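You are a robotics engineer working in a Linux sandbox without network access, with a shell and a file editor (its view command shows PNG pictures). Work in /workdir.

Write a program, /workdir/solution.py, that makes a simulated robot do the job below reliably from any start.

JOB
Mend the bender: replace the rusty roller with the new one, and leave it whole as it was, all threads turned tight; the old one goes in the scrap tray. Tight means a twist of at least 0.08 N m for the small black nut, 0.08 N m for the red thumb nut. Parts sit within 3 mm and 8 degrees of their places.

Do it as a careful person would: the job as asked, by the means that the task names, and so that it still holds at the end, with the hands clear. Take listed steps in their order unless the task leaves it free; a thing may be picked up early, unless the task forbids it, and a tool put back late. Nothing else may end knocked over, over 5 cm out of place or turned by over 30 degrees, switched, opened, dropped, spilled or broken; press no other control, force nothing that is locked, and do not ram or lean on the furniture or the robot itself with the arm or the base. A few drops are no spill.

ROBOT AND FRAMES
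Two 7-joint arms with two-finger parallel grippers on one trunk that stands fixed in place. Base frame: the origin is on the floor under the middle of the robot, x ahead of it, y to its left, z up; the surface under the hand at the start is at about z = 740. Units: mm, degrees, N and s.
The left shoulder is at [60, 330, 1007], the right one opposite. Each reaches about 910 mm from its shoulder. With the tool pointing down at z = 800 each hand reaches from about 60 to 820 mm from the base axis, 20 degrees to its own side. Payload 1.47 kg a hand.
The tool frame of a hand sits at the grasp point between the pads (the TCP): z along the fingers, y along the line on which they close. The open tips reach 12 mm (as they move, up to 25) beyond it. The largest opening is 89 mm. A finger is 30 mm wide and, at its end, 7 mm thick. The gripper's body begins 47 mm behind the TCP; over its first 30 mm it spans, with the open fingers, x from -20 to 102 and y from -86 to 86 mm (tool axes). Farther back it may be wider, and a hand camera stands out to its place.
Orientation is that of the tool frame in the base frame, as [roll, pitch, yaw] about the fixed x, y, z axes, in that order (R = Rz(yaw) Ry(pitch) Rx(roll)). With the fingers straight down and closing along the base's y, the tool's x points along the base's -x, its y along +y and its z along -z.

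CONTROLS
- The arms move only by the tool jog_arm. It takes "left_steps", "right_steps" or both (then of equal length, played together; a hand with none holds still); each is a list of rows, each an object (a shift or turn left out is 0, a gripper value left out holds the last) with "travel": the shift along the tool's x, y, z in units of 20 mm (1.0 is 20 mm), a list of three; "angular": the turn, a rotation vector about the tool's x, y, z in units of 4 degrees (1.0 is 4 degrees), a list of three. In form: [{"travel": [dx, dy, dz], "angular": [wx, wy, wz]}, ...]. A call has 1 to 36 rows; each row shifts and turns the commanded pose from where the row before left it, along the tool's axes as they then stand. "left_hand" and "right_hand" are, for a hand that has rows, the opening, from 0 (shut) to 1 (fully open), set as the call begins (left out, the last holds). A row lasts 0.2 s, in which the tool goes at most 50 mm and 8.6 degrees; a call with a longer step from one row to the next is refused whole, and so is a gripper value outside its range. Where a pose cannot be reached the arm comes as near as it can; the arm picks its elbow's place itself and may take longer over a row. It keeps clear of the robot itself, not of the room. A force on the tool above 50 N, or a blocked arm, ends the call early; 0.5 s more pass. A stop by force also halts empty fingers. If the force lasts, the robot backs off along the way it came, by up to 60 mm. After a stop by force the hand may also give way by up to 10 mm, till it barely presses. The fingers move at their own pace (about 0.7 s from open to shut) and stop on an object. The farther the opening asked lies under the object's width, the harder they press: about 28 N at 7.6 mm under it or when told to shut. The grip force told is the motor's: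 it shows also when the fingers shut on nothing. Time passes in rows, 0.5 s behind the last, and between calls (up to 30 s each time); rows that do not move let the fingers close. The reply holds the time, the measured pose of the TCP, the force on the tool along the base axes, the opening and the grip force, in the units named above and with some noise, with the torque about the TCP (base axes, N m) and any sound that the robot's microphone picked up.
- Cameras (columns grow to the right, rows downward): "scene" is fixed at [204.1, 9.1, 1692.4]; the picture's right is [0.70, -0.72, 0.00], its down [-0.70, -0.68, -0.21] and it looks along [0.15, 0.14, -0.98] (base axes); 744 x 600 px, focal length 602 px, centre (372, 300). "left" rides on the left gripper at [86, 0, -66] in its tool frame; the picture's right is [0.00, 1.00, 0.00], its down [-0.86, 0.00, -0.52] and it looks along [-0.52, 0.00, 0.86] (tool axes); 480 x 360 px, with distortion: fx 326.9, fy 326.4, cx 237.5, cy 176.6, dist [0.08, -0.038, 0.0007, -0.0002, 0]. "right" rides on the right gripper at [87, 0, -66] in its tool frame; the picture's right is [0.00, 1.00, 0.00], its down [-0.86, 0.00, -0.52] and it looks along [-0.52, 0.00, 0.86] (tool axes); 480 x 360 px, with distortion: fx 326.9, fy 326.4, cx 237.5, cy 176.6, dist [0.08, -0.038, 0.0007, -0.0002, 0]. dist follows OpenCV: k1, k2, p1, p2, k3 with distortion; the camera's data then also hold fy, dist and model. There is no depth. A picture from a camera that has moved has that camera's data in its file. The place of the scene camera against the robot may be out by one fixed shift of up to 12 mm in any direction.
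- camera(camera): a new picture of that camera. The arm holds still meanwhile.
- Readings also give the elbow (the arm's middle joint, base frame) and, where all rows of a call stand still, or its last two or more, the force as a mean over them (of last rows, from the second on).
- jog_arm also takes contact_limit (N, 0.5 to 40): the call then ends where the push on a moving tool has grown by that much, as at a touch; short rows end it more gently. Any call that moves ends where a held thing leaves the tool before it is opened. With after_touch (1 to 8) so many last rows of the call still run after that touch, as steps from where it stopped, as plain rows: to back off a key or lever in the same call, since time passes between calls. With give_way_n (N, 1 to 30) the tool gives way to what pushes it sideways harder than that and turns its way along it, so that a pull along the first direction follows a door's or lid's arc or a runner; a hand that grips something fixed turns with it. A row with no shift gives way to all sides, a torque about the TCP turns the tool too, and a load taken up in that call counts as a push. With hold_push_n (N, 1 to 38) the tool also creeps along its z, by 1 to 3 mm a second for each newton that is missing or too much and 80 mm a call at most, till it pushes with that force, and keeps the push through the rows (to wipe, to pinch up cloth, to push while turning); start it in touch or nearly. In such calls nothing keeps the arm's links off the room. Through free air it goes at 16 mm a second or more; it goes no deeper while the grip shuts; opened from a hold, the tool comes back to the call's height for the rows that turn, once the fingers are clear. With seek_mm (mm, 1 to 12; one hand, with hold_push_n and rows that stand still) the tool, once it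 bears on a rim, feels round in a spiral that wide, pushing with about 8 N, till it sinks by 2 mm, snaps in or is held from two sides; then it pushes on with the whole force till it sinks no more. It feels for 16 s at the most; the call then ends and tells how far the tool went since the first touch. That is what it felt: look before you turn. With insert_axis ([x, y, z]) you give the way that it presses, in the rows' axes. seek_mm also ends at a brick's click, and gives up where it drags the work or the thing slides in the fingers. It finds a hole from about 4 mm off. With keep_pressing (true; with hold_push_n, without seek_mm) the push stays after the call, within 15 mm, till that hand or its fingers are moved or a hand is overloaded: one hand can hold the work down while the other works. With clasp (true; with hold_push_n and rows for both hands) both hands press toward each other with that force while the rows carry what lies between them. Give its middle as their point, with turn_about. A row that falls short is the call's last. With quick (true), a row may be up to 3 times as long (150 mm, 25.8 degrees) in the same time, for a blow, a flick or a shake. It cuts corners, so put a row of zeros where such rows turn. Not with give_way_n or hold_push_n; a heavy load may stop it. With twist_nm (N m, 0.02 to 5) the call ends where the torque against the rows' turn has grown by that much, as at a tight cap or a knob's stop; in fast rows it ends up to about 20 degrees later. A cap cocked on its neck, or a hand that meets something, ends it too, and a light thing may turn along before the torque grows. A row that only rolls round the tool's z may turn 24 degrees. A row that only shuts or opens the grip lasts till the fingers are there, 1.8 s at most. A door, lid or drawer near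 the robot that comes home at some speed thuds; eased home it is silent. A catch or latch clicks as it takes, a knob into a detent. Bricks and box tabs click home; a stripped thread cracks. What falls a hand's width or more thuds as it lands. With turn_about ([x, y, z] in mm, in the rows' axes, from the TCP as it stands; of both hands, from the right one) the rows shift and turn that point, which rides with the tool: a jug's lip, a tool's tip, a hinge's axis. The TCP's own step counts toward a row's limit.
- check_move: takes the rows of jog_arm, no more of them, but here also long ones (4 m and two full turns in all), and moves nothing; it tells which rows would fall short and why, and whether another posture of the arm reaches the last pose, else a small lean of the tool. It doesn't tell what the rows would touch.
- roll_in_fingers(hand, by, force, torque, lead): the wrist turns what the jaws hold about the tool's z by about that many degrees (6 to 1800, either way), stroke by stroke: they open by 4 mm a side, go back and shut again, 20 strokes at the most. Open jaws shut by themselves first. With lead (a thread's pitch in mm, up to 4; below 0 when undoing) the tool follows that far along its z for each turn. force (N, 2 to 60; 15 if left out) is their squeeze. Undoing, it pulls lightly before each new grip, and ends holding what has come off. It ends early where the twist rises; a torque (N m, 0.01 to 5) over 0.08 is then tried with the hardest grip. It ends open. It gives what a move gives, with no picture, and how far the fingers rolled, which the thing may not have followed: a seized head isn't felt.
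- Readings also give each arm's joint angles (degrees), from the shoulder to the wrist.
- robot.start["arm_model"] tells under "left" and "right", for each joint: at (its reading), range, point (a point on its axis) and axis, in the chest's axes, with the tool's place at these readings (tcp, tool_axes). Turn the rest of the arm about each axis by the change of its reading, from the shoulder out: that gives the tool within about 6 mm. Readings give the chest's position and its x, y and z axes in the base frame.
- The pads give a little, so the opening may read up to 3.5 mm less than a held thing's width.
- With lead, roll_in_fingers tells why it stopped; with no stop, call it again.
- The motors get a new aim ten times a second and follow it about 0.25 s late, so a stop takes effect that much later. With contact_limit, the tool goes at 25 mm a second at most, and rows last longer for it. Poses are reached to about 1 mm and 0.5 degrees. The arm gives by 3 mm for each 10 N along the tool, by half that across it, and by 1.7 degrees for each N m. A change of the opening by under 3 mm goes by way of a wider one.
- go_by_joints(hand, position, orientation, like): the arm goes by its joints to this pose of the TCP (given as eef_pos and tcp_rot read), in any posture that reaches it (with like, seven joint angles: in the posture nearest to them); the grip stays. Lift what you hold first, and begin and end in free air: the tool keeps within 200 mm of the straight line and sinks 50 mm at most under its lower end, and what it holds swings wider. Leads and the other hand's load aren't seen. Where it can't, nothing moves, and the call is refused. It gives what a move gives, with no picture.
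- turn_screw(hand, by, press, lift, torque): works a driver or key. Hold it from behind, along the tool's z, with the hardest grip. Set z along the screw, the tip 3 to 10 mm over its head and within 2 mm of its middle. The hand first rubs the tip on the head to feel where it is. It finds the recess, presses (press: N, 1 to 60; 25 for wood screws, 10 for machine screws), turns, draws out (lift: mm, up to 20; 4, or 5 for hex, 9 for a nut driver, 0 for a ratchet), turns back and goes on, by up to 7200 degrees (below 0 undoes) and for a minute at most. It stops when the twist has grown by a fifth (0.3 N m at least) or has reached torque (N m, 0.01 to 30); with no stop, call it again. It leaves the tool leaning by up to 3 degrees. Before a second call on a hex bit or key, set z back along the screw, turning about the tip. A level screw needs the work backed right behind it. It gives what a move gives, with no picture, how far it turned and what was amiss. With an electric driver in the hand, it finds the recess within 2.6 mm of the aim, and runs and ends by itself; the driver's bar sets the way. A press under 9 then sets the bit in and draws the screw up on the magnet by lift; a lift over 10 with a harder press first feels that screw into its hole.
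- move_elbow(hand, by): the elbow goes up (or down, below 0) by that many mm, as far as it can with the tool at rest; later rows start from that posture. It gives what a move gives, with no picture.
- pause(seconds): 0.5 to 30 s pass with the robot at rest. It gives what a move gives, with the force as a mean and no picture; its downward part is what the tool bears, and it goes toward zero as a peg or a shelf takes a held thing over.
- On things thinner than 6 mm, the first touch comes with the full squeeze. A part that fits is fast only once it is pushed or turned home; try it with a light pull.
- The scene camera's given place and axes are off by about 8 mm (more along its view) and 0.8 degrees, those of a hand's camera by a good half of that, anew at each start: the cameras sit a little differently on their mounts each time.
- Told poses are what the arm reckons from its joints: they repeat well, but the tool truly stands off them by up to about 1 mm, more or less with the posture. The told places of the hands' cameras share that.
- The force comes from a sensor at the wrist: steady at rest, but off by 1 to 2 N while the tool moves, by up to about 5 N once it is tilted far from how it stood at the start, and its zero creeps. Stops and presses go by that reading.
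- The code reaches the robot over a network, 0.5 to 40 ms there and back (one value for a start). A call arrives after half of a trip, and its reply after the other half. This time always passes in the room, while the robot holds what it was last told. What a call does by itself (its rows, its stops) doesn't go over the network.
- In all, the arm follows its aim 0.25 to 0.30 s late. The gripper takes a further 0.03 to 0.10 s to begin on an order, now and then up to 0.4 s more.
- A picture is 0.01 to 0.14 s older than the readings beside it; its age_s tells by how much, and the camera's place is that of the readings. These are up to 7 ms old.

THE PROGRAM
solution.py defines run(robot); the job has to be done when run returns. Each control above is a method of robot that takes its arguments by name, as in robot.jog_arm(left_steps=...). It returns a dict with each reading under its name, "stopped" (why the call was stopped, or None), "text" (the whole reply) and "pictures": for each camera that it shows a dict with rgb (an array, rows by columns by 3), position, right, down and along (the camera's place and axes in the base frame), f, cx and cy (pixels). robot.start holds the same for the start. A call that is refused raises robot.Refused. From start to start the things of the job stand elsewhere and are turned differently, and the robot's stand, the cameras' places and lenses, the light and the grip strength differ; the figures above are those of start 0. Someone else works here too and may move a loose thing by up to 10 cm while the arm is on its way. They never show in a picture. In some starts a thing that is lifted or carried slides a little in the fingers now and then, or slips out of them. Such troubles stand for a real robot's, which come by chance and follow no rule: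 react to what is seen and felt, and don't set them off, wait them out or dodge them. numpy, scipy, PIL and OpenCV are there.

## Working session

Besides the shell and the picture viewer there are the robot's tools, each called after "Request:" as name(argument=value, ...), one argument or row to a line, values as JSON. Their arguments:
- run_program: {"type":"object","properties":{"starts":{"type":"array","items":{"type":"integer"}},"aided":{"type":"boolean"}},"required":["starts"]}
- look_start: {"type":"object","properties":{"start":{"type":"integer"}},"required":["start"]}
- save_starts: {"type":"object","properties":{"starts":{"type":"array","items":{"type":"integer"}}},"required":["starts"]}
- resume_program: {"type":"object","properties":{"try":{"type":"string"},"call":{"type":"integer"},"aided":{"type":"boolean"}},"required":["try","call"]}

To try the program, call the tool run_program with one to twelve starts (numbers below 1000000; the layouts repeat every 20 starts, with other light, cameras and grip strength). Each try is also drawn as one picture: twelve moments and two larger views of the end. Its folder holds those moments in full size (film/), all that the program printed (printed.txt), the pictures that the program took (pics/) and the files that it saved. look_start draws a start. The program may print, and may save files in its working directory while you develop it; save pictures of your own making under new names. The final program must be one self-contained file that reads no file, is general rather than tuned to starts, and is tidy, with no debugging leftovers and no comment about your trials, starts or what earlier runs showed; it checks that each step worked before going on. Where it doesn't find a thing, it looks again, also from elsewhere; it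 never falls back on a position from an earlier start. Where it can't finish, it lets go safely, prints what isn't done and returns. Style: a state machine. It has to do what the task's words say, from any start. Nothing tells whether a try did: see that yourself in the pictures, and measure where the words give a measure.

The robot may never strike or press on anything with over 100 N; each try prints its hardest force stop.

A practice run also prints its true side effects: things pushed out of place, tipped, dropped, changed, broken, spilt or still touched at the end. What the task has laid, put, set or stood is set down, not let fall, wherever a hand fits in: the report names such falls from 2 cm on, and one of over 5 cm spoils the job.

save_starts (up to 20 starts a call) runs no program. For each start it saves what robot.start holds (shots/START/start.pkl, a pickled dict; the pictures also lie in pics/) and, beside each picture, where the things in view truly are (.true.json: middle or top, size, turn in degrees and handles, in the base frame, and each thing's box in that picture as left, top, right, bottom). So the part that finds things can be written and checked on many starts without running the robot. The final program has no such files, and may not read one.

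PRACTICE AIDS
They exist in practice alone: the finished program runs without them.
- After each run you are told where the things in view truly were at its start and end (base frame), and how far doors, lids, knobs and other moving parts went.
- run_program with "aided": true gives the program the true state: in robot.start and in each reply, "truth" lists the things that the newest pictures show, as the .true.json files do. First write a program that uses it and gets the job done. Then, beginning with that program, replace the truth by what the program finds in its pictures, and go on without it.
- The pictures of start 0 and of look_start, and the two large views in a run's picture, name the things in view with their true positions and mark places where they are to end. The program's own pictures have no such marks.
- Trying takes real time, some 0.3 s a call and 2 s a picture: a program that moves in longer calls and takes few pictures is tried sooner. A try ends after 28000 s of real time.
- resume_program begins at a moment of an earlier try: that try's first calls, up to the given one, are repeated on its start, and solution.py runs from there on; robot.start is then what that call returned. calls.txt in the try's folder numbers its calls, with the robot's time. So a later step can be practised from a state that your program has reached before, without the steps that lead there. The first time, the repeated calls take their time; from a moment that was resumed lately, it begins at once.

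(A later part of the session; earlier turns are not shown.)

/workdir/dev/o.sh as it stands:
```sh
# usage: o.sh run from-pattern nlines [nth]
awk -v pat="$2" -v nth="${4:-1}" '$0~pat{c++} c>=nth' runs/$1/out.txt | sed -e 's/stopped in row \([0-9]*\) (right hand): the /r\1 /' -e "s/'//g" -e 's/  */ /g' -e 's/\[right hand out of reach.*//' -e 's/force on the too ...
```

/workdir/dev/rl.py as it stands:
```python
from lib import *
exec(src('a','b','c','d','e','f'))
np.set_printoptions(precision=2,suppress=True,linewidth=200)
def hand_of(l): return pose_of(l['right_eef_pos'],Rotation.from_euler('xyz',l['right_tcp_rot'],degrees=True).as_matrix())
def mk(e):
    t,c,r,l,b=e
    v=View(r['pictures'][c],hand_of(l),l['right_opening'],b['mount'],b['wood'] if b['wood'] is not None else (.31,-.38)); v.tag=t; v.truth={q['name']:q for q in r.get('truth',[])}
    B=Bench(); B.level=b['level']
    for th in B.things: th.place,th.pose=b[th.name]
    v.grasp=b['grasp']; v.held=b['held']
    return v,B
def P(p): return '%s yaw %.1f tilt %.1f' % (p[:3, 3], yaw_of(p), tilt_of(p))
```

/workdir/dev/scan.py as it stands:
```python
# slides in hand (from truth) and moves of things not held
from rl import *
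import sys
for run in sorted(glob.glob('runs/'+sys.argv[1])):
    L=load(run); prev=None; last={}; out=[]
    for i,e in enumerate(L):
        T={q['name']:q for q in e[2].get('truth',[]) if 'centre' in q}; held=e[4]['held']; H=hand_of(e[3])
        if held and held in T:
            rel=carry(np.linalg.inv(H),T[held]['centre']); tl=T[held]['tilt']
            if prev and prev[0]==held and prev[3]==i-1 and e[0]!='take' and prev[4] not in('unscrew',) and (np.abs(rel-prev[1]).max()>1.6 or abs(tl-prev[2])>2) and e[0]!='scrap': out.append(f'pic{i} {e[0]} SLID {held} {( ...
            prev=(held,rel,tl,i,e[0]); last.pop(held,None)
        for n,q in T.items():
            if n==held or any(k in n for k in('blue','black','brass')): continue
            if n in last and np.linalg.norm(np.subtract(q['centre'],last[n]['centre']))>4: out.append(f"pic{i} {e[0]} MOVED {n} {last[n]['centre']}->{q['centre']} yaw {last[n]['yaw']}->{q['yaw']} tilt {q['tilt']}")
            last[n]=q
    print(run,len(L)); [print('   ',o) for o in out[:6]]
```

Request:
run_program(
  starts=[52,53,54,55,56,57,58,59,61,63,67,68],
  aided=true,
)

```text
start 52: the program ran to its end; ended at 678 s after 267 calls; force stops 0; side effects: none; picture: runs/024_start52/film.png
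truly, at the start (base frame, mm): new roller middle [293.0, -115.0, 758.0], turned -124.0 degrees; brass guide roller middle [376.0, 53.0, 767.0], turned -90.0 degrees; brass guide roller middle [376.0, -13.0, 767.0], turned -90.0 degrees; crank middle [353.0, -14.0, 805.0], turned -90.0 degrees; white spacer middle [353.0, 20.0, 802.0], turned -90.0 degrees; small black nut middle [376.0, 53.0, 779.0], turned -90.0 degrees; small black nut middle [376.0, -13.0, 779.0], turned -90.0 degrees; red thumb nut middle [353.0, 20.0, 813.0], turned -90.0 degrees; rusty roller middle [353.0, 20.0, 778.0], turned -90.0 degrees; scrap top [386.0, 224.0, 744.0], turned -114.0 degrees; scrap tray middle [386.0, 224.0, 754.0], turned -114.0 degrees; knob carton middle [433.0, -300.0, 752.0], turned -96.0 degrees; pick carton middle [353.0, -290.0, 749.0], turned -82.0 degrees; pickup carton middle [518.0, -290.0, 753.0], turned -86.0 degrees; wax tin middle [273.0, -300.0, 749.0], turned -90.0 degrees; bender leaflet middle [658.0, 130.0, 873.0], turned -92.0 degrees
truly, at the end (base frame, mm): new roller middle [353.0, 20.0, 778.0], turned -90.0 degrees; brass guide roller middle [376.0, 53.0, 767.0], turned -90.0 degrees; brass guide roller middle [376.0, -13.0, 767.0], turned -90.0 degrees; crank middle [353.0, -14.0, 805.0], turned -91.0 degrees; white spacer middle [353.0, 20.0, 802.0], turned 87.0 degrees; small black nut middle [376.0, 53.0, 779.0], turned -90.0 degrees; small black nut middle [376.0, -13.0, 779.0], turned -90.0 degrees; red thumb nut middle [353.0, 20.0, 813.0], turned -1.0 degrees; rusty roller middle [386.0, 225.0, 762.0], turned -120.0 degrees; scrap top [386.0, 224.0, 744.0], turned -114.0 degrees; pick carton middle [353.0, -290.0, 749.0], turned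 -82.0 degrees; wax tin middle [273.0, -300.0, 749.0], turned -90.0 degrees; knob carton middle [433.0, -300.0, 752.0], turned -96.0 degrees; pickup carton middle [518.0, -290.0, 753.0], turned -86.0 degrees
truly, parts that move: blue card box inner wall turns from 90 (shut) to 0 (open) degrees: 0 at the start, 0 to 0 on the way, 0 at the end; blue card box wall top turns from 90 (shut) to 0 (open) degrees: 0 at the start, 0 to 0 on the way, 0 at the end
The bender is mended and the rusty roller is in the scrap tray.

start 53: the program ran to its end; ended at 652 s after 261 calls; force stops 0; side effects: none; picture: runs/024_start53/film.png
truly, at the start (base frame, mm): new roller middle [298.0, 164.0, 758.0], turned 148.0 degrees; brass guide roller middle [426.0, 103.0, 767.0], turned -90.0 degrees; brass guide roller middle [426.0, 37.0, 767.0], turned -90.0 degrees; crank middle [403.0, 36.0, 805.0], turned -90.0 degrees; white spacer middle [403.0, 70.0, 802.0], turned -90.0 degrees; small black nut middle [426.0, 103.0, 779.0], turned -90.0 degrees; small black nut middle [426.0, 37.0, 779.0], turned -90.0 degrees; red thumb nut middle [403.0, 70.0, 813.0], turned -90.0 degrees; rusty roller middle [403.0, 70.0, 778.0], turned -90.0 degrees; scrap top [436.0, 294.0, 744.0], turned -118.0 degrees; pickup carton middle [568.0, -240.0, 753.0], turned -86.0 degrees; knob carton middle [483.0, -250.0, 752.0], turned -96.0 degrees; pick carton middle [403.0, -240.0, 749.0], turned -82.0 degrees; scrap tray middle [436.0, 294.0, 754.0], turned -118.0 degrees; bender leaflet middle [727.0, 140.0, 873.0], turned -81.0 degrees; wax tin middle [323.0, -250.0, 749.0], turned -90.0 degrees
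truly, at the end (base frame, mm): new roller middle [403.0, 70.0, 778.0], turned -179.0 degrees; brass guide roller middle [426.0, 103.0, 767.0], turned -90.0 degrees; brass guide roller middle [426.0, 37.0, 767.0], turned -90.0 degrees; crank middle [404.0, 36.0, 805.0], turned -90.0 degrees; white spacer middle [403.0, 70.0, 802.0], turned 107.0 degrees; small black nut middle [426.0, 103.0, 779.0], turned -90.0 degrees; small black nut middle [426.0, 37.0, 779.0], turned -90.0 degrees; red thumb nut middle [403.0, 70.0, 813.0], turned -91.0 degrees; rusty roller middle [436.0, 294.0, 762.0], turned -122.0 degrees; scrap top [436.0, 294.0, 744.0], turned -118.0 degrees; pick carton middle [403.0, -240.0, 749.0], turned -82.0 degrees; wax tin middle [323.0, -250.0, 749.0], turned -90.0 degrees; knob carton middle [483.0, -250.0, 752.0], turned -96.0 degrees; pickup carton middle [568.0, -240.0, 753.0], turned -86.0 degrees
truly, parts that move: blue card box inner wall turns from 90 (shut) to 0 (open) degrees: 0 at the start, 0 to 0 on the way, 0 at the end
The bender is mended and the rusty roller is in the scrap tray.

start 54: the program ran to its end; ended at 642 s after 254 calls; force stops 0; side effects: none; picture: runs/024_start54/film.png
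truly, at the start (base frame, mm): new roller middle [462.0, 109.0, 758.0], turned 123.0 degrees; brass guide roller middle [376.0, 53.0, 767.0], turned -90.0 degrees; brass guide roller middle [376.0, -13.0, 767.0], turned -90.0 degrees; crank middle [353.0, -15.0, 805.0], turned -90.0 degrees; white spacer middle [353.0, 20.0, 802.0], turned -90.0 degrees; small black nut middle [376.0, 53.0, 779.0], turned -90.0 degrees; small black nut middle [376.0, -13.0, 779.0], turned -90.0 degrees; red thumb nut middle [353.0, 20.0, 813.0], turned -90.0 degrees; rusty roller middle [353.0, 20.0, 778.0], turned -90.0 degrees; scrap top [372.0, 269.0, 744.0], turned -61.0 degrees; scrap tray middle [372.0, 269.0, 754.0], turned -61.0 degrees; bender leaflet middle [651.0, 166.0, 873.0], turned -100.0 degrees; pickup carton middle [518.0, -290.0, 753.0], turned -86.0 degrees; knob carton middle [433.0, -300.0, 752.0], turned -96.0 degrees
truly, at the end (base frame, mm): new roller middle [353.0, 20.0, 778.0], turned 90.0 degrees; brass guide roller middle [376.0, 53.0, 767.0], turned -90.0 degrees; brass guide roller middle [376.0, -13.0, 767.0], turned -90.0 degrees; crank middle [353.0, -15.0, 805.0], turned -90.0 degrees; white spacer middle [353.0, 20.0, 802.0], turned 82.0 degrees; small black nut middle [376.0, 53.0, 779.0], turned -90.0 degrees; small black nut middle [376.0, -13.0, 779.0], turned -90.0 degrees; red thumb nut middle [353.0, 20.0, 813.0], turned -1.0 degrees; rusty roller middle [372.0, 269.0, 762.0], turned -117.0 degrees; scrap top [372.0, 269.0, 744.0], turned -61.0 degrees; pick carton middle [353.0, -290.0, 749.0], turned -82.0 degrees; wax tin middle [273.0, -300.0, 749.0], turned -90.0 degrees; knob carton middle [433.0, -300.0, 752.0], turned -96.0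 degrees; pickup carton middle [518.0, -290.0, 753.0], turned -86.0 degrees
The bender is mended and the rusty roller is in the scrap tray.

start 55: the program ran to its end; ended at 673 s after 284 calls; force stops 0; side effects: none; picture: runs/024_start55/film.png
truly, at the start (base frame, mm): new roller middle [717.0, -107.0, 758.0], turned -160.0 degrees; brass guide roller middle [576.0, 53.0, 767.0], turned -90.0 degrees; brass guide roller middle [576.0, -13.0, 767.0], turned -90.0 degrees; crank middle [553.0, -14.0, 805.0], turned -90.0 degrees; white spacer middle [553.0, 20.0, 802.0], turned -90.0 degrees; small black nut middle [576.0, 53.0, 779.0], turned -90.0 degrees; small black nut middle [576.0, -13.0, 779.0], turned -90.0 degrees; red thumb nut middle [553.0, 20.0, 813.0], turned -90.0 degrees; rusty roller middle [553.0, 20.0, 778.0], turned -90.0 degrees; scrap top [614.0, 260.0, 744.0], turned -87.0 degrees; wax tin middle [473.0, -300.0, 749.0], turned -90.0 degrees; pick carton middle [553.0, -290.0, 749.0], turned -82.0 degrees; knob carton middle [633.0, -300.0, 752.0], turned -96.0 degrees; pickup carton middle [718.0, -290.0, 753.0], turned -86.0 degrees; blue card box inner wall middle [603.0, -421.0, 741.0], turned to 0.0 degrees (shut 90.0, open 0.0); blue card box wall top middle [603.0, -450.0, 741.0], turned to 0.0 degrees (shut 90.0, open 0.0)
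truly, at the end (base frame, mm): new roller middle [553.0, 20.0, 778.0], turned -179.0 degrees; brass guide roller middle [576.0, 53.0, 767.0], turned -90.0 degrees; brass guide roller middle [576.0, -13.0, 767.0], turned -90.0 degrees; crank middle [553.0, -14.0, 805.0], turned -90.0 degrees; white spacer middle [553.0, 20.0, 802.0], turned 81.0 degrees; small black nut middle [576.0, 53.0, 779.0], turned -90.0 degrees; small black nut middle [576.0, -13.0, 779.0], turned -90.0 degrees; red thumb nut middle [553.0, 20.0, 813.0], turned -91.0 degrees; rusty roller middle [610.0, 254.0, 762.0], turned -133.0 degrees; scrap top [614.0, 260.0, 744.0], turned -87.0 degrees; pick carton middle [553.0, -290.0, 749.0], turned -82.0 degrees; wax tin middle [473.0, -300.0, 749.0], turned -90.0 degrees; knob carton middle [633.0, -300.0, 752.0], turned -96.0 degrees; pickup carton middle [718.0, -290.0, 753.0], turned -86.0 degrees
truly, parts that move: blue card box inner wall turns from 90 (shut) to 0 (open) degrees: 0 at the start, 0 to 0 on the way, 0 at the end; blue card box wall top turns from 90 (shut) to 0 (open) degrees: 0 at the start, 0 to 0 on the way, 0 at the end; blue card box front wall turns from 90 (shut) to 0 (open) degrees: -0 at the start, -0 to -0 on the way, -0 at the end
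The bender is mended and the rusty roller is in the scrap tray.

start 56: the program ran to its end; ended at 662 s after 257 calls; force stops 0; side effects: none; picture: runs/024_start56/film.png
truly, at the start (base frame, mm): new roller middle [288.0, -41.0, 758.0], turned 117.0 degrees; brass guide roller middle [376.0, 103.0, 767.0], turned -90.0 degrees; brass guide roller middle [376.0, 37.0, 767.0], turned -90.0 degrees; crank middle [353.0, 35.0, 805.0], turned -90.0 degrees; white spacer middle [353.0, 70.0, 802.0], turned -90.0 degrees; small black nut middle [376.0, 103.0, 779.0], turned -90.0 degrees; small black nut middle [376.0, 37.0, 779.0], turned -90.0 degrees; red thumb nut middle [353.0, 70.0, 813.0], turned -90.0 degrees; rusty roller middle [353.0, 70.0, 778.0], turned -90.0 degrees; scrap top [364.0, 298.0, 744.0], turned -99.0 degrees; scrap tray middle [364.0, 298.0, 754.0], turned -99.0 degrees; bender leaflet middle [676.0, 216.0, 873.0], turned -100.0 degrees; pick carton middle [353.0, -240.0, 749.0], turned -82.0 degrees; knob carton middle [433.0, -250.0, 752.0], turned -96.0 degrees; pickup carton middle [518.0, -240.0, 753.0], turned -86.0 degrees; blue card box inner wall middle [403.0, -371.0, 741.0], turned to 0.0 degrees (shut 90.0, open 0.0)
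truly, at the end (base frame, mm): new roller middle [353.0, 70.0, 778.0], turned 90.0 degrees; brass guide roller middle [376.0, 103.0, 767.0], turned -90.0 degrees; brass guide roller middle [376.0, 37.0, 767.0], turned -90.0 degrees; crank middle [353.0, 36.0, 805.0], turned -90.0 degrees; white spacer middle [353.0, 70.0, 802.0], turned 99.0 degrees; small black nut middle [376.0, 103.0, 779.0], turned -90.0 degrees; small black nut middle [376.0, 37.0, 779.0], turned -90.0 degrees; red thumb nut middle [353.0, 70.0, 813.0], turned -1.0 degrees; rusty roller middle [364.0, 298.0, 762.0], turned -116.0 degrees; scrap top [364.0, 298.0, 744.0], turned -99.0 degrees; pick carton middle [353.0, -240.0, 749.0], turned -82.0 degrees; wax tin middle [273.0, -250.0, 749.0], turned -90.0 degrees; knob carton middle [433.0, -250.0, 752.0], turned -96.0 degrees; pickup carton middle [518.0, -240.0, 753.0], turned -86.0 degrees
truly, parts that move: blue card box inner wall turns from 90 (shut) to 0 (open) degrees: 0 at the start, 0 to 0 on the way, 0 at the end
The bender is mended and the rusty roller is in the scrap tray.

start 57: the program ran to its end; ended at 682 s after 285 calls; force stops 0; side effects: none; picture: runs/024_start57/film.png
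truly, at the start (base frame, mm): new roller middle [585.0, -165.0, 758.0], turned 118.0 degrees; brass guide roller middle [576.0, 53.0, 767.0], turned -90.0 degrees; brass guide roller middle [576.0, -13.0, 767.0], turned -90.0 degrees; crank middle [553.0, -14.0, 805.0], turned -90.0 degrees; white spacer middle [553.0, 20.0, 802.0], turned -90.0 degrees; small black nut middle [576.0, 53.0, 779.0], turned -90.0 degrees; small black nut middle [576.0, -13.0, 779.0], turned -90.0 degrees; red thumb nut middle [553.0, 20.0, 813.0], turned -90.0 degrees; rusty roller middle [553.0, 20.0, 778.0], turned -90.0 degrees; scrap top [494.0, 241.0, 744.0], turned -120.0 degrees; scrap tray middle [494.0, 241.0, 754.0], turned -120.0 degrees; wax tin middle [473.0, -300.0, 749.0], turned -90.0 degrees; pick carton middle [553.0, -290.0, 749.0], turned -82.0 degrees; bender leaflet middle [783.0, 132.0, 873.0], turned -90.0 degrees; knob carton middle [633.0, -300.0, 752.0], turned -96.0 degrees
truly, at the end (base frame, mm): new roller middle [553.0, 20.0, 778.0], turned 90.0 degrees; brass guide roller middle [576.0, 53.0, 767.0], turned -90.0 degrees; brass guide roller middle [576.0, -13.0, 767.0], turned -90.0 degrees; crank middle [553.0, -14.0, 805.0], turned -90.0 degrees; white spacer middle [553.0, 20.0, 802.0], turned 18.0 degrees; small black nut middle [576.0, 53.0, 779.0], turned -90.0 degrees; small black nut middle [576.0, -13.0, 779.0], turned -90.0 degrees; red thumb nut middle [553.0, 20.0, 813.0], turned 89.0 degrees; rusty roller middle [493.0, 241.0, 762.0], turned -127.0 degrees; scrap top [494.0, 241.0, 744.0], turned -120.0 degrees; pick carton middle [553.0, -290.0, 749.0], turned -82.0 degrees; wax tin middle [473.0, -300.0, 749.0], turned -90.0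 degrees; knob carton middle [633.0, -300.0, 752.0], turned -96.0 degrees; bender leaflet middle [783.0, 132.0, 873.0], turned -90.0 degrees; pickup carton middle [718.0, -290.0, 753.0], turned -86.0 degrees
truly, parts that move: blue card box inner wall turns from 90 (shut) to 0 (open) degrees: 0 at the start, 0 to 0 on the way, 0 at the end
put_on: the red thumb nut has slid in the fingers
The bender is mended and the rusty roller is in the scrap tray.

start 58: the program ran to its end; ended at 649 s after 253 calls; force stops 0; side effects: none; picture: runs/024_start58/film.png
truly, at the start (base frame, mm): new roller middle [501.0, -9.0, 758.0], turned -2.0 degrees; brass guide roller middle [376.0, 53.0, 767.0], turned -90.0 degrees; brass guide roller middle [376.0, -13.0, 767.0], turned -90.0 degrees; crank middle [353.0, -15.0, 805.0], turned -90.0 degrees; white spacer middle [353.0, 20.0, 802.0], turned -90.0 degrees; small black nut middle [376.0, 53.0, 779.0], turned -90.0 degrees; small black nut middle [376.0, -13.0, 779.0], turned -90.0 degrees; red thumb nut middle [353.0, 20.0, 813.0], turned -90.0 degrees; rusty roller middle [353.0, 20.0, 778.0], turned -90.0 degrees; scrap top [397.0, 221.0, 744.0], turned -87.0 degrees; scrap tray middle [397.0, 221.0, 754.0], turned -87.0 degrees; knob carton middle [433.0, -300.0, 752.0], turned -96.0 degrees; pickup carton middle [518.0, -290.0, 753.0], turned -86.0 degrees; pick carton middle [353.0, -290.0, 749.0], turned -82.0 degrees; bender leaflet middle [640.0, 91.0, 873.0], turned -89.0 degrees; wax tin middle [273.0, -300.0, 749.0], turned -90.0 degrees
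truly, at the end (base frame, mm): new roller middle [353.0, 20.0, 778.0], turned 0.0 degrees; brass guide roller middle [376.0, 53.0, 767.0], turned -90.0 degrees; brass guide roller middle [376.0, -13.0, 767.0], turned -90.0 degrees; crank middle [353.0, -14.0, 805.0], turned -91.0 degrees; white spacer middle [353.0, 20.0, 802.0], turned 137.0 degrees; small black nut middle [376.0, 53.0, 779.0], turned -90.0 degrees; small black nut middle [376.0, -13.0, 779.0], turned -90.0 degrees; red thumb nut middle [353.0, 20.0, 813.0], turned -61.0 degrees; rusty roller middle [398.0, 222.0, 762.0], turned -121.0 degrees; scrap top [397.0, 221.0, 744.0], turned -87.0 degrees; pick carton middle [353.0, -290.0, 749.0], turned -82.0 degrees; wax tin middle [273.0, -300.0, 749.0], turned -90.0 degrees; knob carton middle [433.0, -300.0, 752.0], turned -96.0 degrees; pickup carton middle [518.0, -290.0, 753.0], turned -86.0 degrees
The bender is mended and the rusty roller is in the scrap tray.

start 59: the program ran to its end; ended at 661 s after 252 calls; force stops 0; side effects: none; picture: runs/024_start59/film.png
truly, at the start (base frame, mm): new roller middle [434.0, -142.0, 758.0], turned -20.0 degrees; brass guide roller middle [376.0, 53.0, 767.0], turned -90.0 degrees; brass guide roller middle [376.0, -13.0, 767.0], turned -90.0 degrees; crank middle [353.0, -14.0, 805.0], turned -90.0 degrees; white spacer middle [353.0, 20.0, 802.0], turned -90.0 degrees; small black nut middle [376.0, 53.0, 779.0], turned -90.0 degrees; small black nut middle [376.0, -13.0, 779.0], turned -90.0 degrees; red thumb nut middle [353.0, 20.0, 813.0], turned -90.0 degrees; rusty roller middle [353.0, 20.0, 778.0], turned -90.0 degrees; scrap top [307.0, 205.0, 744.0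], turned -108.0 degrees; knob carton middle [433.0, -300.0, 752.0], turned -96.0 degrees; pick carton middle [353.0, -290.0, 749.0], turned -82.0 degrees; pickup carton middle [518.0, -290.0, 753.0], turned -86.0 degrees; scrap tray middle [307.0, 205.0, 754.0], turned -108.0 degrees; bender leaflet middle [638.0, 96.0, 873.0], turned -100.0 degrees; blue card box inner wall middle [403.0, -421.0, 741.0], turned to 0.0 degrees (shut 90.0, open 0.0)
truly, at the end (base frame, mm): brass guide roller middle [376.0, 53.0, 767.0], turned -90.0 degrees; brass guide roller middle [376.0, -13.0, 767.0], turned -90.0 degrees; crank middle [353.0, -14.0, 805.0], turned -90.0 degrees; white spacer middle [353.0, 20.0, 802.0], turned 132.0 degrees; small black nut middle [376.0, 53.0, 779.0], turned -90.0 degrees; small black nut middle [376.0, -13.0, 779.0], turned -90.0 degrees; red thumb nut middle [353.0, 20.0, 813.0], turned -1.0 degrees; rusty roller middle [306.0, 206.0, 762.0], turned -115.0 degrees; scrap top [307.0, 205.0, 744.0], turned -108.0 degrees; pick carton middle [353.0, -290.0, 749.0], turned -82.0 degrees; wax tin middle [273.0, -300.0, 749.0], turned -90.0 degrees; knob carton middle [433.0, -300.0, 752.0], turned -96.0 degrees; scrap tray middle [307.0, 205.0, 754.0], turned -108.0 degrees; pickup carton middle [518.0, -290.0, 753.0], turned -86.0 degrees
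truly, parts that move: blue card box inner wall turns from 90 (shut) to 0 (open) degrees: 0 at the start, 0 to 0 on the way, 0 at the end; blue card box wall top turns from 90 (shut) to 0 (open) degrees: 0 at the start, 0 to 0 on the way, 0 at the end
The bender is mended and the rusty roller is in the scrap tray.

start 61: the program ran to its end; ended at 645 s after 251 calls; force stops 0; side effects: none; picture: runs/024_start61/film.png
truly, at the start (base frame, mm): new roller middle [438.0, 119.0, 758.0], turned 168.0 degrees; brass guide roller middle [376.0, 53.0, 767.0], turned -90.0 degrees; brass guide roller middle [376.0, -13.0, 767.0], turned -90.0 degrees; crank middle [353.0, -15.0, 805.0], turned -90.0 degrees; white spacer middle [353.0, 20.0, 802.0], turned -90.0 degrees; small black nut middle [376.0, 53.0, 779.0], turned -90.0 degrees; small black nut middle [376.0, -13.0, 779.0], turned -90.0 degrees; red thumb nut middle [353.0, 20.0, 813.0], turned -90.0 degrees; rusty roller middle [353.0, 20.0, 778.0], turned -90.0 degrees; scrap top [307.0, 247.0, 744.0], turned -60.0 degrees; bender leaflet middle [592.0, 130.0, 873.0], turned -91.0 degrees; scrap tray middle [307.0, 247.0, 754.0], turned -60.0 degrees; pickup carton middle [518.0, -290.0, 753.0], turned -86.0 degrees; knob carton middle [433.0, -300.0, 752.0], turned -96.0 degrees; pick carton middle [353.0, -290.0, 749.0], turned -82.0 degrees
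truly, at the end (base frame, mm): new roller middle [353.0, 20.0, 778.0], turned -180.0 degrees; brass guide roller middle [376.0, 53.0, 767.0], turned -90.0 degrees; brass guide roller middle [376.0, -13.0, 767.0], turned -90.0 degrees; crank middle [353.0, -15.0, 805.0], turned -90.0 degrees; white spacer middle [353.0, 20.0, 802.0], turned -26.0 degrees; small black nut middle [376.0, 53.0, 779.0], turned -90.0 degrees; small black nut middle [376.0, -13.0, 779.0], turned -90.0 degrees; red thumb nut middle [353.0, 20.0, 813.0], turned -61.0 degrees; rusty roller middle [308.0, 247.0, 762.0], turned -113.0 degrees; scrap top [307.0, 247.0, 744.0], turned -60.0 degrees; pick carton middle [353.0, -290.0, 749.0], turned -82.0 degrees; wax tin middle [273.0, -300.0, 749.0], turned -90.0 degrees; knob carton middle [433.0, -300.0, 752.0], turned -96.0 degrees; bender leaflet middle [592.0, 130.0, 873.0], turned -91.0 degrees; pickup carton middle [518.0, -290.0, 753.0], turned -86.0 degrees
The bender is mended and the rusty roller is in the scrap tray.

start 63: the program ran to its end; ended at 646 s after 263 calls; force stops 0; side effects: none; picture: runs/024_start63/film.png
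truly, at the start (base frame, mm): new roller middle [255.0, -102.0, 758.0], turned 53.0 degrees; brass guide roller middle [376.0, 153.0, 767.0], turned -90.0 degrees; brass guide roller middle [376.0, 87.0, 767.0], turned -90.0 degrees; crank middle [353.0, 85.0, 805.0], turned -90.0 degrees; white spacer middle [353.0, 120.0, 802.0], turned -90.0 degrees; small black nut middle [376.0, 153.0, 779.0], turned -90.0 degrees; small black nut middle [376.0, 87.0, 779.0], turned -90.0 degrees; red thumb nut middle [353.0, 120.0, 813.0], turned -90.0 degrees; rusty roller middle [353.0, 120.0, 778.0], turned -90.0 degrees; scrap top [353.0, 367.0, 744.0], turned -73.0 degrees; scrap tray middle [353.0, 367.0, 754.0], turned -73.0 degrees; bender leaflet middle [656.0, 227.0, 873.0], turned -92.0 degrees; pickup carton middle [518.0, -190.0, 753.0], turned -86.0 degrees; knob carton middle [433.0, -200.0, 752.0], turned -96.0 degrees; pick carton middle [353.0, -190.0, 749.0], turned -82.0 degrees; wax tin middle [273.0, -200.0, 749.0], turned -90.0 degrees
truly, at the end (base frame, mm): new roller middle [353.0, 120.0, 778.0], turned 90.0 degrees; brass guide roller middle [376.0, 153.0, 767.0], turned -90.0 degrees; brass guide roller middle [376.0, 87.0, 767.0], turned -90.0 degrees; crank middle [353.0, 85.0, 805.0], turned -90.0 degrees; white spacer middle [353.0, 120.0, 802.0], turned 120.0 degrees; small black nut middle [376.0, 153.0, 779.0], turned -90.0 degrees; small black nut middle [376.0, 87.0, 779.0], turned -90.0 degrees; red thumb nut middle [353.0, 120.0, 813.0], turned -1.0 degrees; rusty roller middle [353.0, 367.0, 762.0], turned -113.0 degrees; scrap top [353.0, 367.0, 744.0], turned -73.0 degrees; pick carton middle [353.0, -190.0, 749.0], turned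 -82.0 degrees; wax tin middle [273.0, -200.0, 749.0], turned -90.0 degrees; knob carton middle [433.0, -200.0, 752.0], turned -96.0 degrees; pickup carton middle [518.0, -190.0, 753.0], turned -86.0 degrees
truly, parts that move: blue card box inner wall turns from 90 (shut) to 0 (open) degrees: 0 at the start, 0 to 0 on the way, 0 at the end; blue card box right front ear turns from 90 (shut) to 0 (open) degrees: -0 at the start, -0 to -0 on the way, -0 at the end; blue card box wall top turns from 90 (shut) to 0 (open) degrees: 0 at the start, 0 to 0 on the way, 0 at the end
The bender is mended and the rusty roller is in the scrap tray.

start 67: the program ran to its end; ended at 681 s after 261 calls; force stops 0; side effects: none; picture: runs/024_start67/film.png
truly, at the start (base frame, mm): new roller middle [310.0, 130.0, 758.0], turned -6.0 degrees; brass guide roller middle [376.0, 53.0, 767.0], turned -90.0 degrees; brass guide roller middle [376.0, -13.0, 767.0], turned -90.0 degrees; crank middle [353.0, -14.0, 805.0], turned -90.0 degrees; white spacer middle [353.0, 20.0, 802.0], turned -90.0 degrees; small black nut middle [376.0, 53.0, 779.0], turned -90.0 degrees; small black nut middle [376.0, -13.0, 779.0], turned -90.0 degrees; red thumb nut middle [353.0, 20.0, 813.0], turned -90.0 degrees; rusty roller middle [353.0, 20.0, 778.0], turned -90.0 degrees; scrap top [304.0, 252.0, 744.0], turned -124.0 degrees; bender leaflet middle [581.0, 146.0, 873.0], turned -92.0 degrees; scrap tray middle [304.0, 252.0, 754.0], turned -124.0 degrees; pick carton middle [353.0, -290.0, 749.0], turned -82.0 degrees; knob carton middle [433.0, -300.0, 752.0], turned -96.0 degrees; pickup carton middle [518.0, -290.0, 753.0], turned -86.0 degrees
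truly, at the end (base frame, mm): new roller middle [353.0, 20.0, 778.0], turned 0.0 degrees; brass guide roller middle [376.0, 53.0, 767.0], turned -90.0 degrees; brass guide roller middle [376.0, -13.0, 767.0], turned -90.0 degrees; crank middle [352.0, -14.0, 805.0], turned -91.0 degrees; white spacer middle [353.0, 20.0, 802.0], turned 68.0 degrees; small black nut middle [376.0, 53.0, 779.0], turned -90.0 degrees; small black nut middle [376.0, -13.0, 779.0], turned -90.0 degrees; red thumb nut middle [353.0, 20.0, 813.0], turned -92.0 degrees; rusty roller middle [304.0, 252.0, 762.0], turned -113.0 degrees; scrap top [304.0, 252.0, 744.0], turned -124.0 degrees; pick carton middle [353.0, -290.0, 749.0], turned -82.0 degrees; wax tin middle [273.0, -300.0, 749.0], turned -90.0 degrees; knob carton middle [433.0, -300.0, 752.0], turned -96.0 degrees; bender leaflet middle [581.0, 146.0, 873.0], turned -92.0 degrees; pickup carton middle [518.0, -290.0, 753.0], turned -86.0 degrees
The bender is mended and the rusty roller is in the scrap tray.

start 68: the program ran to its end; ended at 653 s after 260 calls; force stops 0; side effects: none; picture: runs/024_start68/film.png
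truly, at the start (base frame, mm): new roller middle [251.0, 5.0, 758.0], turned 173.0 degrees; brass guide roller middle [376.0, 53.0, 767.0], turned -90.0 degrees; brass guide roller middle [376.0, -13.0, 767.0], turned -90.0 degrees; crank middle [353.0, -14.0, 805.0], turned -90.0 degrees; white spacer middle [353.0, 20.0, 802.0], turned -90.0 degrees; small black nut middle [376.0, 53.0, 779.0], turned -90.0 degrees; small black nut middle [376.0, -13.0, 779.0], turned -90.0 degrees; red thumb nut middle [353.0, 20.0, 813.0], turned -90.0 degrees; rusty roller middle [353.0, 20.0, 778.0], turned -90.0 degrees; scrap top [380.0, 206.0, 744.0], turned -101.0 degrees; scrap tray middle [380.0, 206.0, 754.0], turned -101.0 degrees; pick carton middle [353.0, -290.0, 749.0], turned -82.0 degrees; knob carton middle [433.0, -300.0, 752.0], turned -96.0 degrees; bender leaflet middle [654.0, 21.0, 873.0], turned -87.0 degrees; pickup carton middle [518.0, -290.0, 753.0], turned -86.0 degrees
truly, at the end (base frame, mm): new roller middle [353.0, 20.0, 778.0], turned -179.0 degrees; brass guide roller middle [376.0, 53.0, 767.0], turned -90.0 degrees; brass guide roller middle [376.0, -13.0, 767.0], turned -90.0 degrees; crank middle [354.0, -15.0, 805.0], turned -90.0 degrees; white spacer middle [353.0, 20.0, 802.0], turned 149.0 degrees; small black nut middle [376.0, 53.0, 779.0], turned -90.0 degrees; small black nut middle [376.0, -13.0, 779.0], turned -90.0 degrees; red thumb nut middle [353.0, 20.0, 813.0], turned -61.0 degrees; rusty roller middle [380.0, 205.0, 762.0], turned -121.0 degrees; scrap top [380.0, 206.0, 744.0], turned -101.0 degrees; pick carton middle [353.0, -290.0, 749.0], turned -82.0 degrees; wax tin middle [273.0, -300.0, 749.0], turned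 -90.0 degrees; knob carton middle [433.0, -300.0, 752.0], turned -96.0 degrees; scrap tray middle [380.0, 206.0, 754.0], turned -101.0 degrees; bender leaflet middle [654.0, 21.0, 873.0], turned -87.0 degrees; pickup carton middle [518.0, -290.0, 753.0], turned -86.0 degrees
The bender is mended and the rusty roller is in the scrap tray.
```

```bash
cd /workdir; grep "TRUTH new roller" runs/024_start59/out.txt | tail -2; python3 dev/scan.py '024*' | cut -c1-170; grep -n -B16 -A6 '!! put_on' runs/024_start57/out.txt | sed -e "s/'//g" -e 's/  */ /g' | cut -c1-170
```

```text
      TRUTH new roller [353.0, 20.0, 786.0] 0.0 tilt 0 [768.0, 804.0]
      TRUTH new roller [353.0, 20.0, 778.0] 0.0 tilt 0 [760.0, 796.0]
runs/024_start52 54
    pic20 put_aside MOVED red thumb nut [461.0, 19.0, 746.0]->[471.0, -48.0, 746.0] yaw 0.0->0.0 tilt 0
runs/024_start53 51
runs/024_start54 51
runs/024_start55 52
runs/024_start56 51
runs/024_start57 56
    pic43 put_on SLID red thumb nut [-0.1  0.  -2.7] tilt 0->0
runs/024_start58 51
runs/024_start59 51
runs/024_start61 51
runs/024_start63 51
runs/024_start67 51
runs/024_start68 51
306- #213 jog_ 1 t452 [459.4 19.7 805.8 -89.9 0.2 -0.2] F [0.0, -0.3, 0.2] Mz 0.0 op 41.5 J7 -39.3 
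307- #214 jog_ 10 t455 [459.2 19.3 768.3 -89.9 0.2 -0.1] F [0.0, -0.3, 0.5] Mz 0.0 op 41.5 J7 -37.7 {contact_limit: 5} 
308- #215 jog_ 1 t456 [459.1 19.2 768.4 -89.9 0.2 -0.1] F [0.1, -0.2, 0.4] Mz 0.0 op 26.8 J7 -37.7 {right_hand: 0.0} 
309- #216 pic 42
310- seen_in_hand red thumb nut [ 0.67 0.39 27.9 ] (was [ 0.93 0. 27.9 ]) q 0.92
311-STATE lift red thumb nut cpu 17
312- #217 jog_ 3 t457 [459.3 19.4 780.3 -89.9 0.2 -0.1] F [0.1, -0.2, -0.1] Mz 0.0 op 26.8 J7 -38.2 {contact_limit: 15} 
313- TRUTH red thumb nut [459.0, 20.0, 758.0] 0.0 tilt 0 [752.0, 765.0]
314-STATE put_on red thumb nut cpu 17
315- #218 jog_ 4 t459 [459.8 19.6 847.2 -89.9 0.2 -0.2] F [0.1, -0.4, -0.2] Mz 0.0 op 26.8 J7 -41.0 
316- TRUTH red thumb nut [459.0, 20.0, 828.0] 0.0 tilt 0 [822.0, 835.0]
317- #219 jog_ 7 t461 [553. 20.4 859.7 -90. -0. -0.4] F [0.2, -0.2, 0.0] Mz 0.0 op 26.8 J7 -46.1 
318- TRUTH red thumb nut [553.0, 21.0, 841.0] 0.0 tilt 0 [835.0, 848.0]
319- #220 pic 43
320- look_at_post [553.37 20.52 740.5 ] yaw 0.2 tilt 0.0
321- seen_in_hand red thumb nut [-2.85 0.15 27.92] (was [ 0.67 0.39 27.9 ]) q 0.48
322:!! put_on: the red thumb nut has slid in the fingers
323-STATE recover red thumb nut cpu 17
324-STATE put_aside red thumb nut cpu 17
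325- #223 jog_ 13 t464 [553.1 20.4 860. 0.1 0.4 -0.2] F [0.2, -0.4, 0.0] Mz -0.01 op 26.8 J7 -129.3 
326- TRUTH red thumb nut [552.0, 20.0, 841.0] 90.0 tilt 0 [835.0, 848.0]
327- #224 jog_ 5 t466 [460.3 19.1 846.2 -0. 0.5 -0.2] F [0.1, -0.4, 0.0] Mz 0.0 op 26.8 J7 -123.5 
328- TRUTH red thumb nut [459.0, 19.0, 828.0] 90.0 tilt 0 [821.0, 834.0]
```

View /workdir/runs/024_start59/film.png

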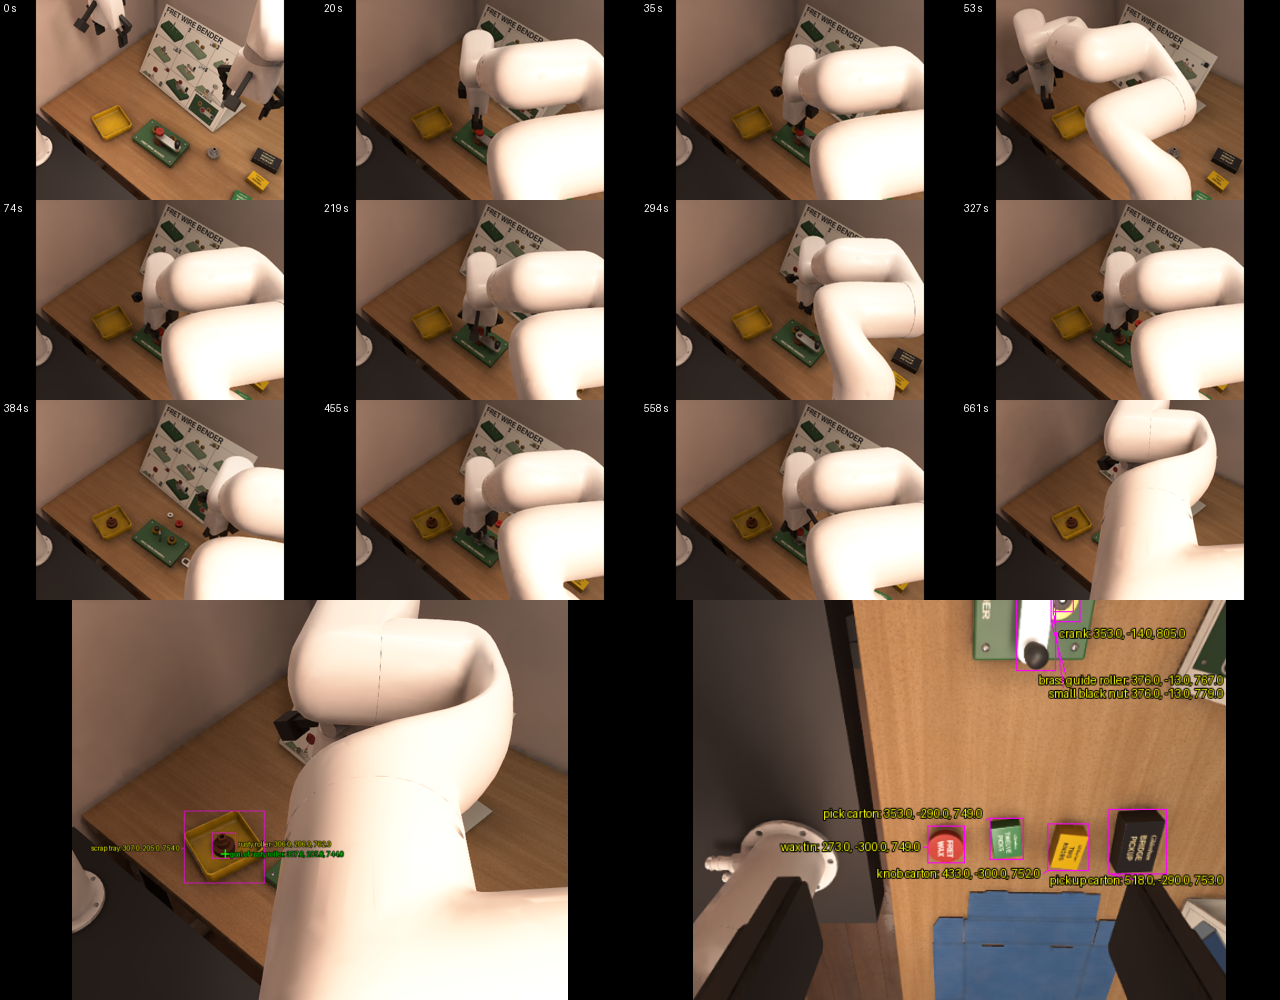

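```bash
cd /workdir; sh dev/o.sh 022_start0 "STATE put_on red" 30 1; echo; sh dev/o.sh 024_start58 "STATE put_on red" 22 1; grep -n "\.hold\b\|\.width" src/*.py | cut -c1-150
```

```text
STATE put_on red thumb nut cpu 20
 #299 jog_ 4 t550 [499.9 63.5 844.5 -90. 0.3 -0.2] F [-0.5, 0.1, 0.3] Mz 0.0 op 28.1 J7 -39.0 
 TRUTH red thumb nut [500.0, 64.0, 825.0] 77.0 tilt 180 [818.0, 831.0]
 #300 jog_ 7 t551 [402.5 68.5 859.2 -90. 0.3 -0.2] F [-0.2, 0.2, -0.1] Mz 0.0 op 28.1 J7 -32.8 
 TRUTH red thumb nut [403.0, 69.0, 839.0] 77.0 tilt 180 [832.0, 846.0]
 #301 pic 57
 look_at_post [402.62 69.04 739.6 ] yaw -0.1 tilt 0.0
 seen_in_hand red thumb nut [ 0. -0.07 26.8 ] (was [ 0.22 0.08 26.8 ]) q 0.61
 #302 jog_ 6 t553 [402.7 68.9 848.3 -90. 0.3 -0.2] F [-0.2, 0.4, 0.1] Mz 0.0 op 28.1 J7 -32.3 
 TRUTH red thumb nut [403.0, 69.0, 828.0] 77.0 tilt 180 [822.0, 835.0]
 #303 jog_ 7 t555 [402.7 69.5 838.9 -90. 0.3 -0.2] F [0.0, 0.0, 0.1] Mz 0.0 op 28.1 J7 -31.8 {give_way_n: 1, contact_limit: 7} 
 TRUTH red thumb nut [403.0, 70.0, 819.0] 77.0 tilt 180 [812.0, 825.0]
STATE start_thread red thumb nut cpu 20
 #304 jog_ 22 t560 [ 402.9 69.6 832.9 -250.5 -0.1 -0. ] F [-1.4, -0.9, 4.8] Mz 0.0 op 28.1 J7 120.0 {hold_push_n: 4} 
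 TRUTH crank [402.0, 35.0, 806.0] -91.0 tilt 2 [784.0, 828.0]
 TRUTH white spacer [403.0, 70.0, 802.0] 6.0 tilt 1 [797.0, 806.0]
 TRUTH red thumb nut [403.0, 70.0, 813.0] -83.0 tilt 180 [806.0, 820.0]
 #305 jog_ 7 t562 [ 402.4 69.2 833.9 -250.5 -0.1 -0. ] F [0.0, 0.4, 0.2] Mz 0.0 op 28.1 J7 120.0 {contact_limit: 4} 
 #306 jog_ 4 t564 [ 402.6 69.5 832.9 -250.5 -0.1 -0. ] F [-0.2, 0.1, 1.0] Mz -0.01 op 28.1 J7 120.0 {contact_limit: 4} r4 TOUCH
 #307 jog_ 1 t565 [ 402.5 69.3 832.7 -250.5 -0.1 -0. ] F [-0.3, 0.2, -0.1] Mz 0.0 op 40.7 J7 120.0 {right_hand: 0.47} 
 TRUTH crank [403.0, 35.0, 805.0] -90.0 tilt 5 [780.0, 829.0]
 TRUTH white spacer [403.0, 70.0, 802.0] 6.0 tilt 5 [796.0, 808.0]
 TRUTH red thumb nut [403.0, 70.0, 813.0] -85.0 tilt 176 [806.0, 821.0]
 #308 jog_ 32 t572 [402.1 69.3 832.8 -10.3 -0.2 -0.2] F [0.0, 0.1, 0.0] Mz 0.0 op 40.7 J7 -105.1 
 #309 jog_ 1 t573 [402.3 69.3 833. -10.3 -0.2 -0.2] F [-0.3, 0.1, 0.4] Mz 0.0 op 28.1 J7 -105.1 {right_hand: 0.0} 
 TRUTH red thumb nut [403.0, 70.0, 814.0] -85.0 tilt 179 [807.0, 821.0]
 #310 jog_ 33 t580 [ 403. 69.9 832.2 -250.5 0.4 -0.3] F [-0.5, -0.4, 5.1] Mz 0.01 op 28.1 J7 120.0 {hold_push_n: 4} 
 TRUTH crank [402.0, 35.0, 806.0] -92.0 tilt 2 [784.0, 828.0]
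 TRUTH white spacer [403.0, 70.0, 801.0] -81.0 tilt 0 [797.0, 806.0]
 TRUTH red thumb nut [403.0, 70.0, 813.0] 35.0 tilt 179 [806.0, 820.0]

STATE put_on red thumb nut cpu 18
 #211 jog_ 4 t452 [448. 19.7 844.7 -29.9 0.1 -0.2] F [-0.2, 0.3, -0.3] Mz 0.01 op 26.7 J7 -99.0 
 TRUTH red thumb nut [447.0, 20.0, 824.0] 0.0 tilt 0 [818.0, 831.0]
 #212 jog_ 11 t455 [353.9 19. 859. -89.8 -0.2 -0.4] F [-0.3, 0.2, -0.3] Mz 0.0 op 26.7 J7 -36.8 
 TRUTH red thumb nut [354.0, 20.0, 839.0] -60.0 tilt 0 [832.0, 845.0]
 #213 pic 43
 look_at_post [353.29 20.05 740.3 ] yaw 0.1 tilt 0.0
 seen_in_hand red thumb nut [ 1.42 0.03 26.49] (was [ 0.79 0.48 26.5 ]) q 0.91
 #214 jog_ 6 t457 [353.7 18.7 847.8 -89.8 -0.2 -0.4] F [0.0, 0.2, -0.3] Mz 0.0 op 26.7 J7 -36.1 
 TRUTH red thumb nut [353.0, 20.0, 828.0] -60.0 tilt 0 [821.0, 834.0]
 #215 jog_ 7 t459 [353.2 18.6 839.4 -89.8 -0.1 -0.3] F [-1.5, -0.2, 3.1] Mz 0.0 op 26.7 J7 -35.7 {give_way_n: 1, contact_limit: 7} 
 TRUTH red thumb nut [353.0, 20.0, 819.0] -60.0 tilt 0 [813.0, 826.0]
STATE start_thread red thumb nut cpu 18
 #216 jog_ 22 t464 [ 352.7 21.6 839.1 -249.8 -0. -0.3] F [-2.3, 5.1, 2.2] Mz 0.02 op 26.7 J7 121.4 {hold_push_n: 4} 
 TRUTH red thumb nut [353.0, 20.0, 819.0] 140.0 tilt 0 [812.0, 825.0]
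 #217 jog_ 7 t465 [ 352.7 21.6 839.1 -249.6 -0.1 -0.2] F [-2.1, 2.8, 0.0] Mz 0.0 op 26.7 J7 121.3 {contact_limit: 4} r3 TOUCH
 #218 jog_ 1 t466 [ 353.7 18.3 838.9 -250.1 -0.3 0.2] F [-0.2, 0.2, -0.1] Mz 0.0 op 41.2 J7 121.8 {right_hand: 0.47} 
STATE screw_on red thumb nut cpu 18
 #220 jog_ 1 t467 [ 353.2 18.5 857.9 -250.2 -0.1 0.2] F [-0.5, -0.2, -0.4] Mz 0.01 op 41.2 J7 121.5 
 #221 jog_ 1 t468 [ 353.8 18.1 870.4 -250.2 -0.1 0.1] F [-0.1, 0.4, -0.3] Mz 0.0 op 41.2 J7 121.1 
 #222 jog_ 30 t474 [354. 18.1 870.2 -40.4 -0.1 -0.4] F [-0.2, 0.2, -0.2] Mz 0.0 op 41.2 J7 -87.2 {right_hand: 0.47} 
 #223 pic 44
src/e_hand.py:54:    tool = pose_of(tips - axes[:, 2] * tip_reach(part.width), axes)
src/e_hand.py:55:    return pose @ upright(part.hold[0], 0, part.hold[1], spin) @ tool
src/e_hand.py:116:        return self.read('finger_force') > 5 and -3.5 < self.opening - part.width < 2.5
src/f_bench.py:136:                pose = upright(*self.ground.points[::3, ::3][cell], self.level, yaw) @ upright(-part.hold[0], 0, 0)
src/g_job.py:189:        skin = hand_skin(part.width + PLAY)
src/g_job.py:202:            hand.grip(part.width + PLAY)
src/g_job.py:226:        hand.grip(part.width + PLAY)
src/g_job.py:457:        opening, on_post = part.width + PLAY, part in bench.stack
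src/g_job.py:460:            self.travel(raised(grip, max(30, CRUISE - part.hold[1])), opening)
src/g_job.py:492:        self.travel(raised(grip_of(nut, upright(*nut.pose[:3, 3], yaw)), 30), nut.width + PLAY)
src/g_job.py:512:        spare, too_high = hand_skin(part.width + PLAY + 16), None
src/g_job.py:524:            grip = self.choose(map(grip_at, places), part.width + PLAY)
src/g_job.py:632:            hand.grip(nut.width + PLAY)
src/g_job.py:651:        hand.grip(nut.width + PLAY)
```

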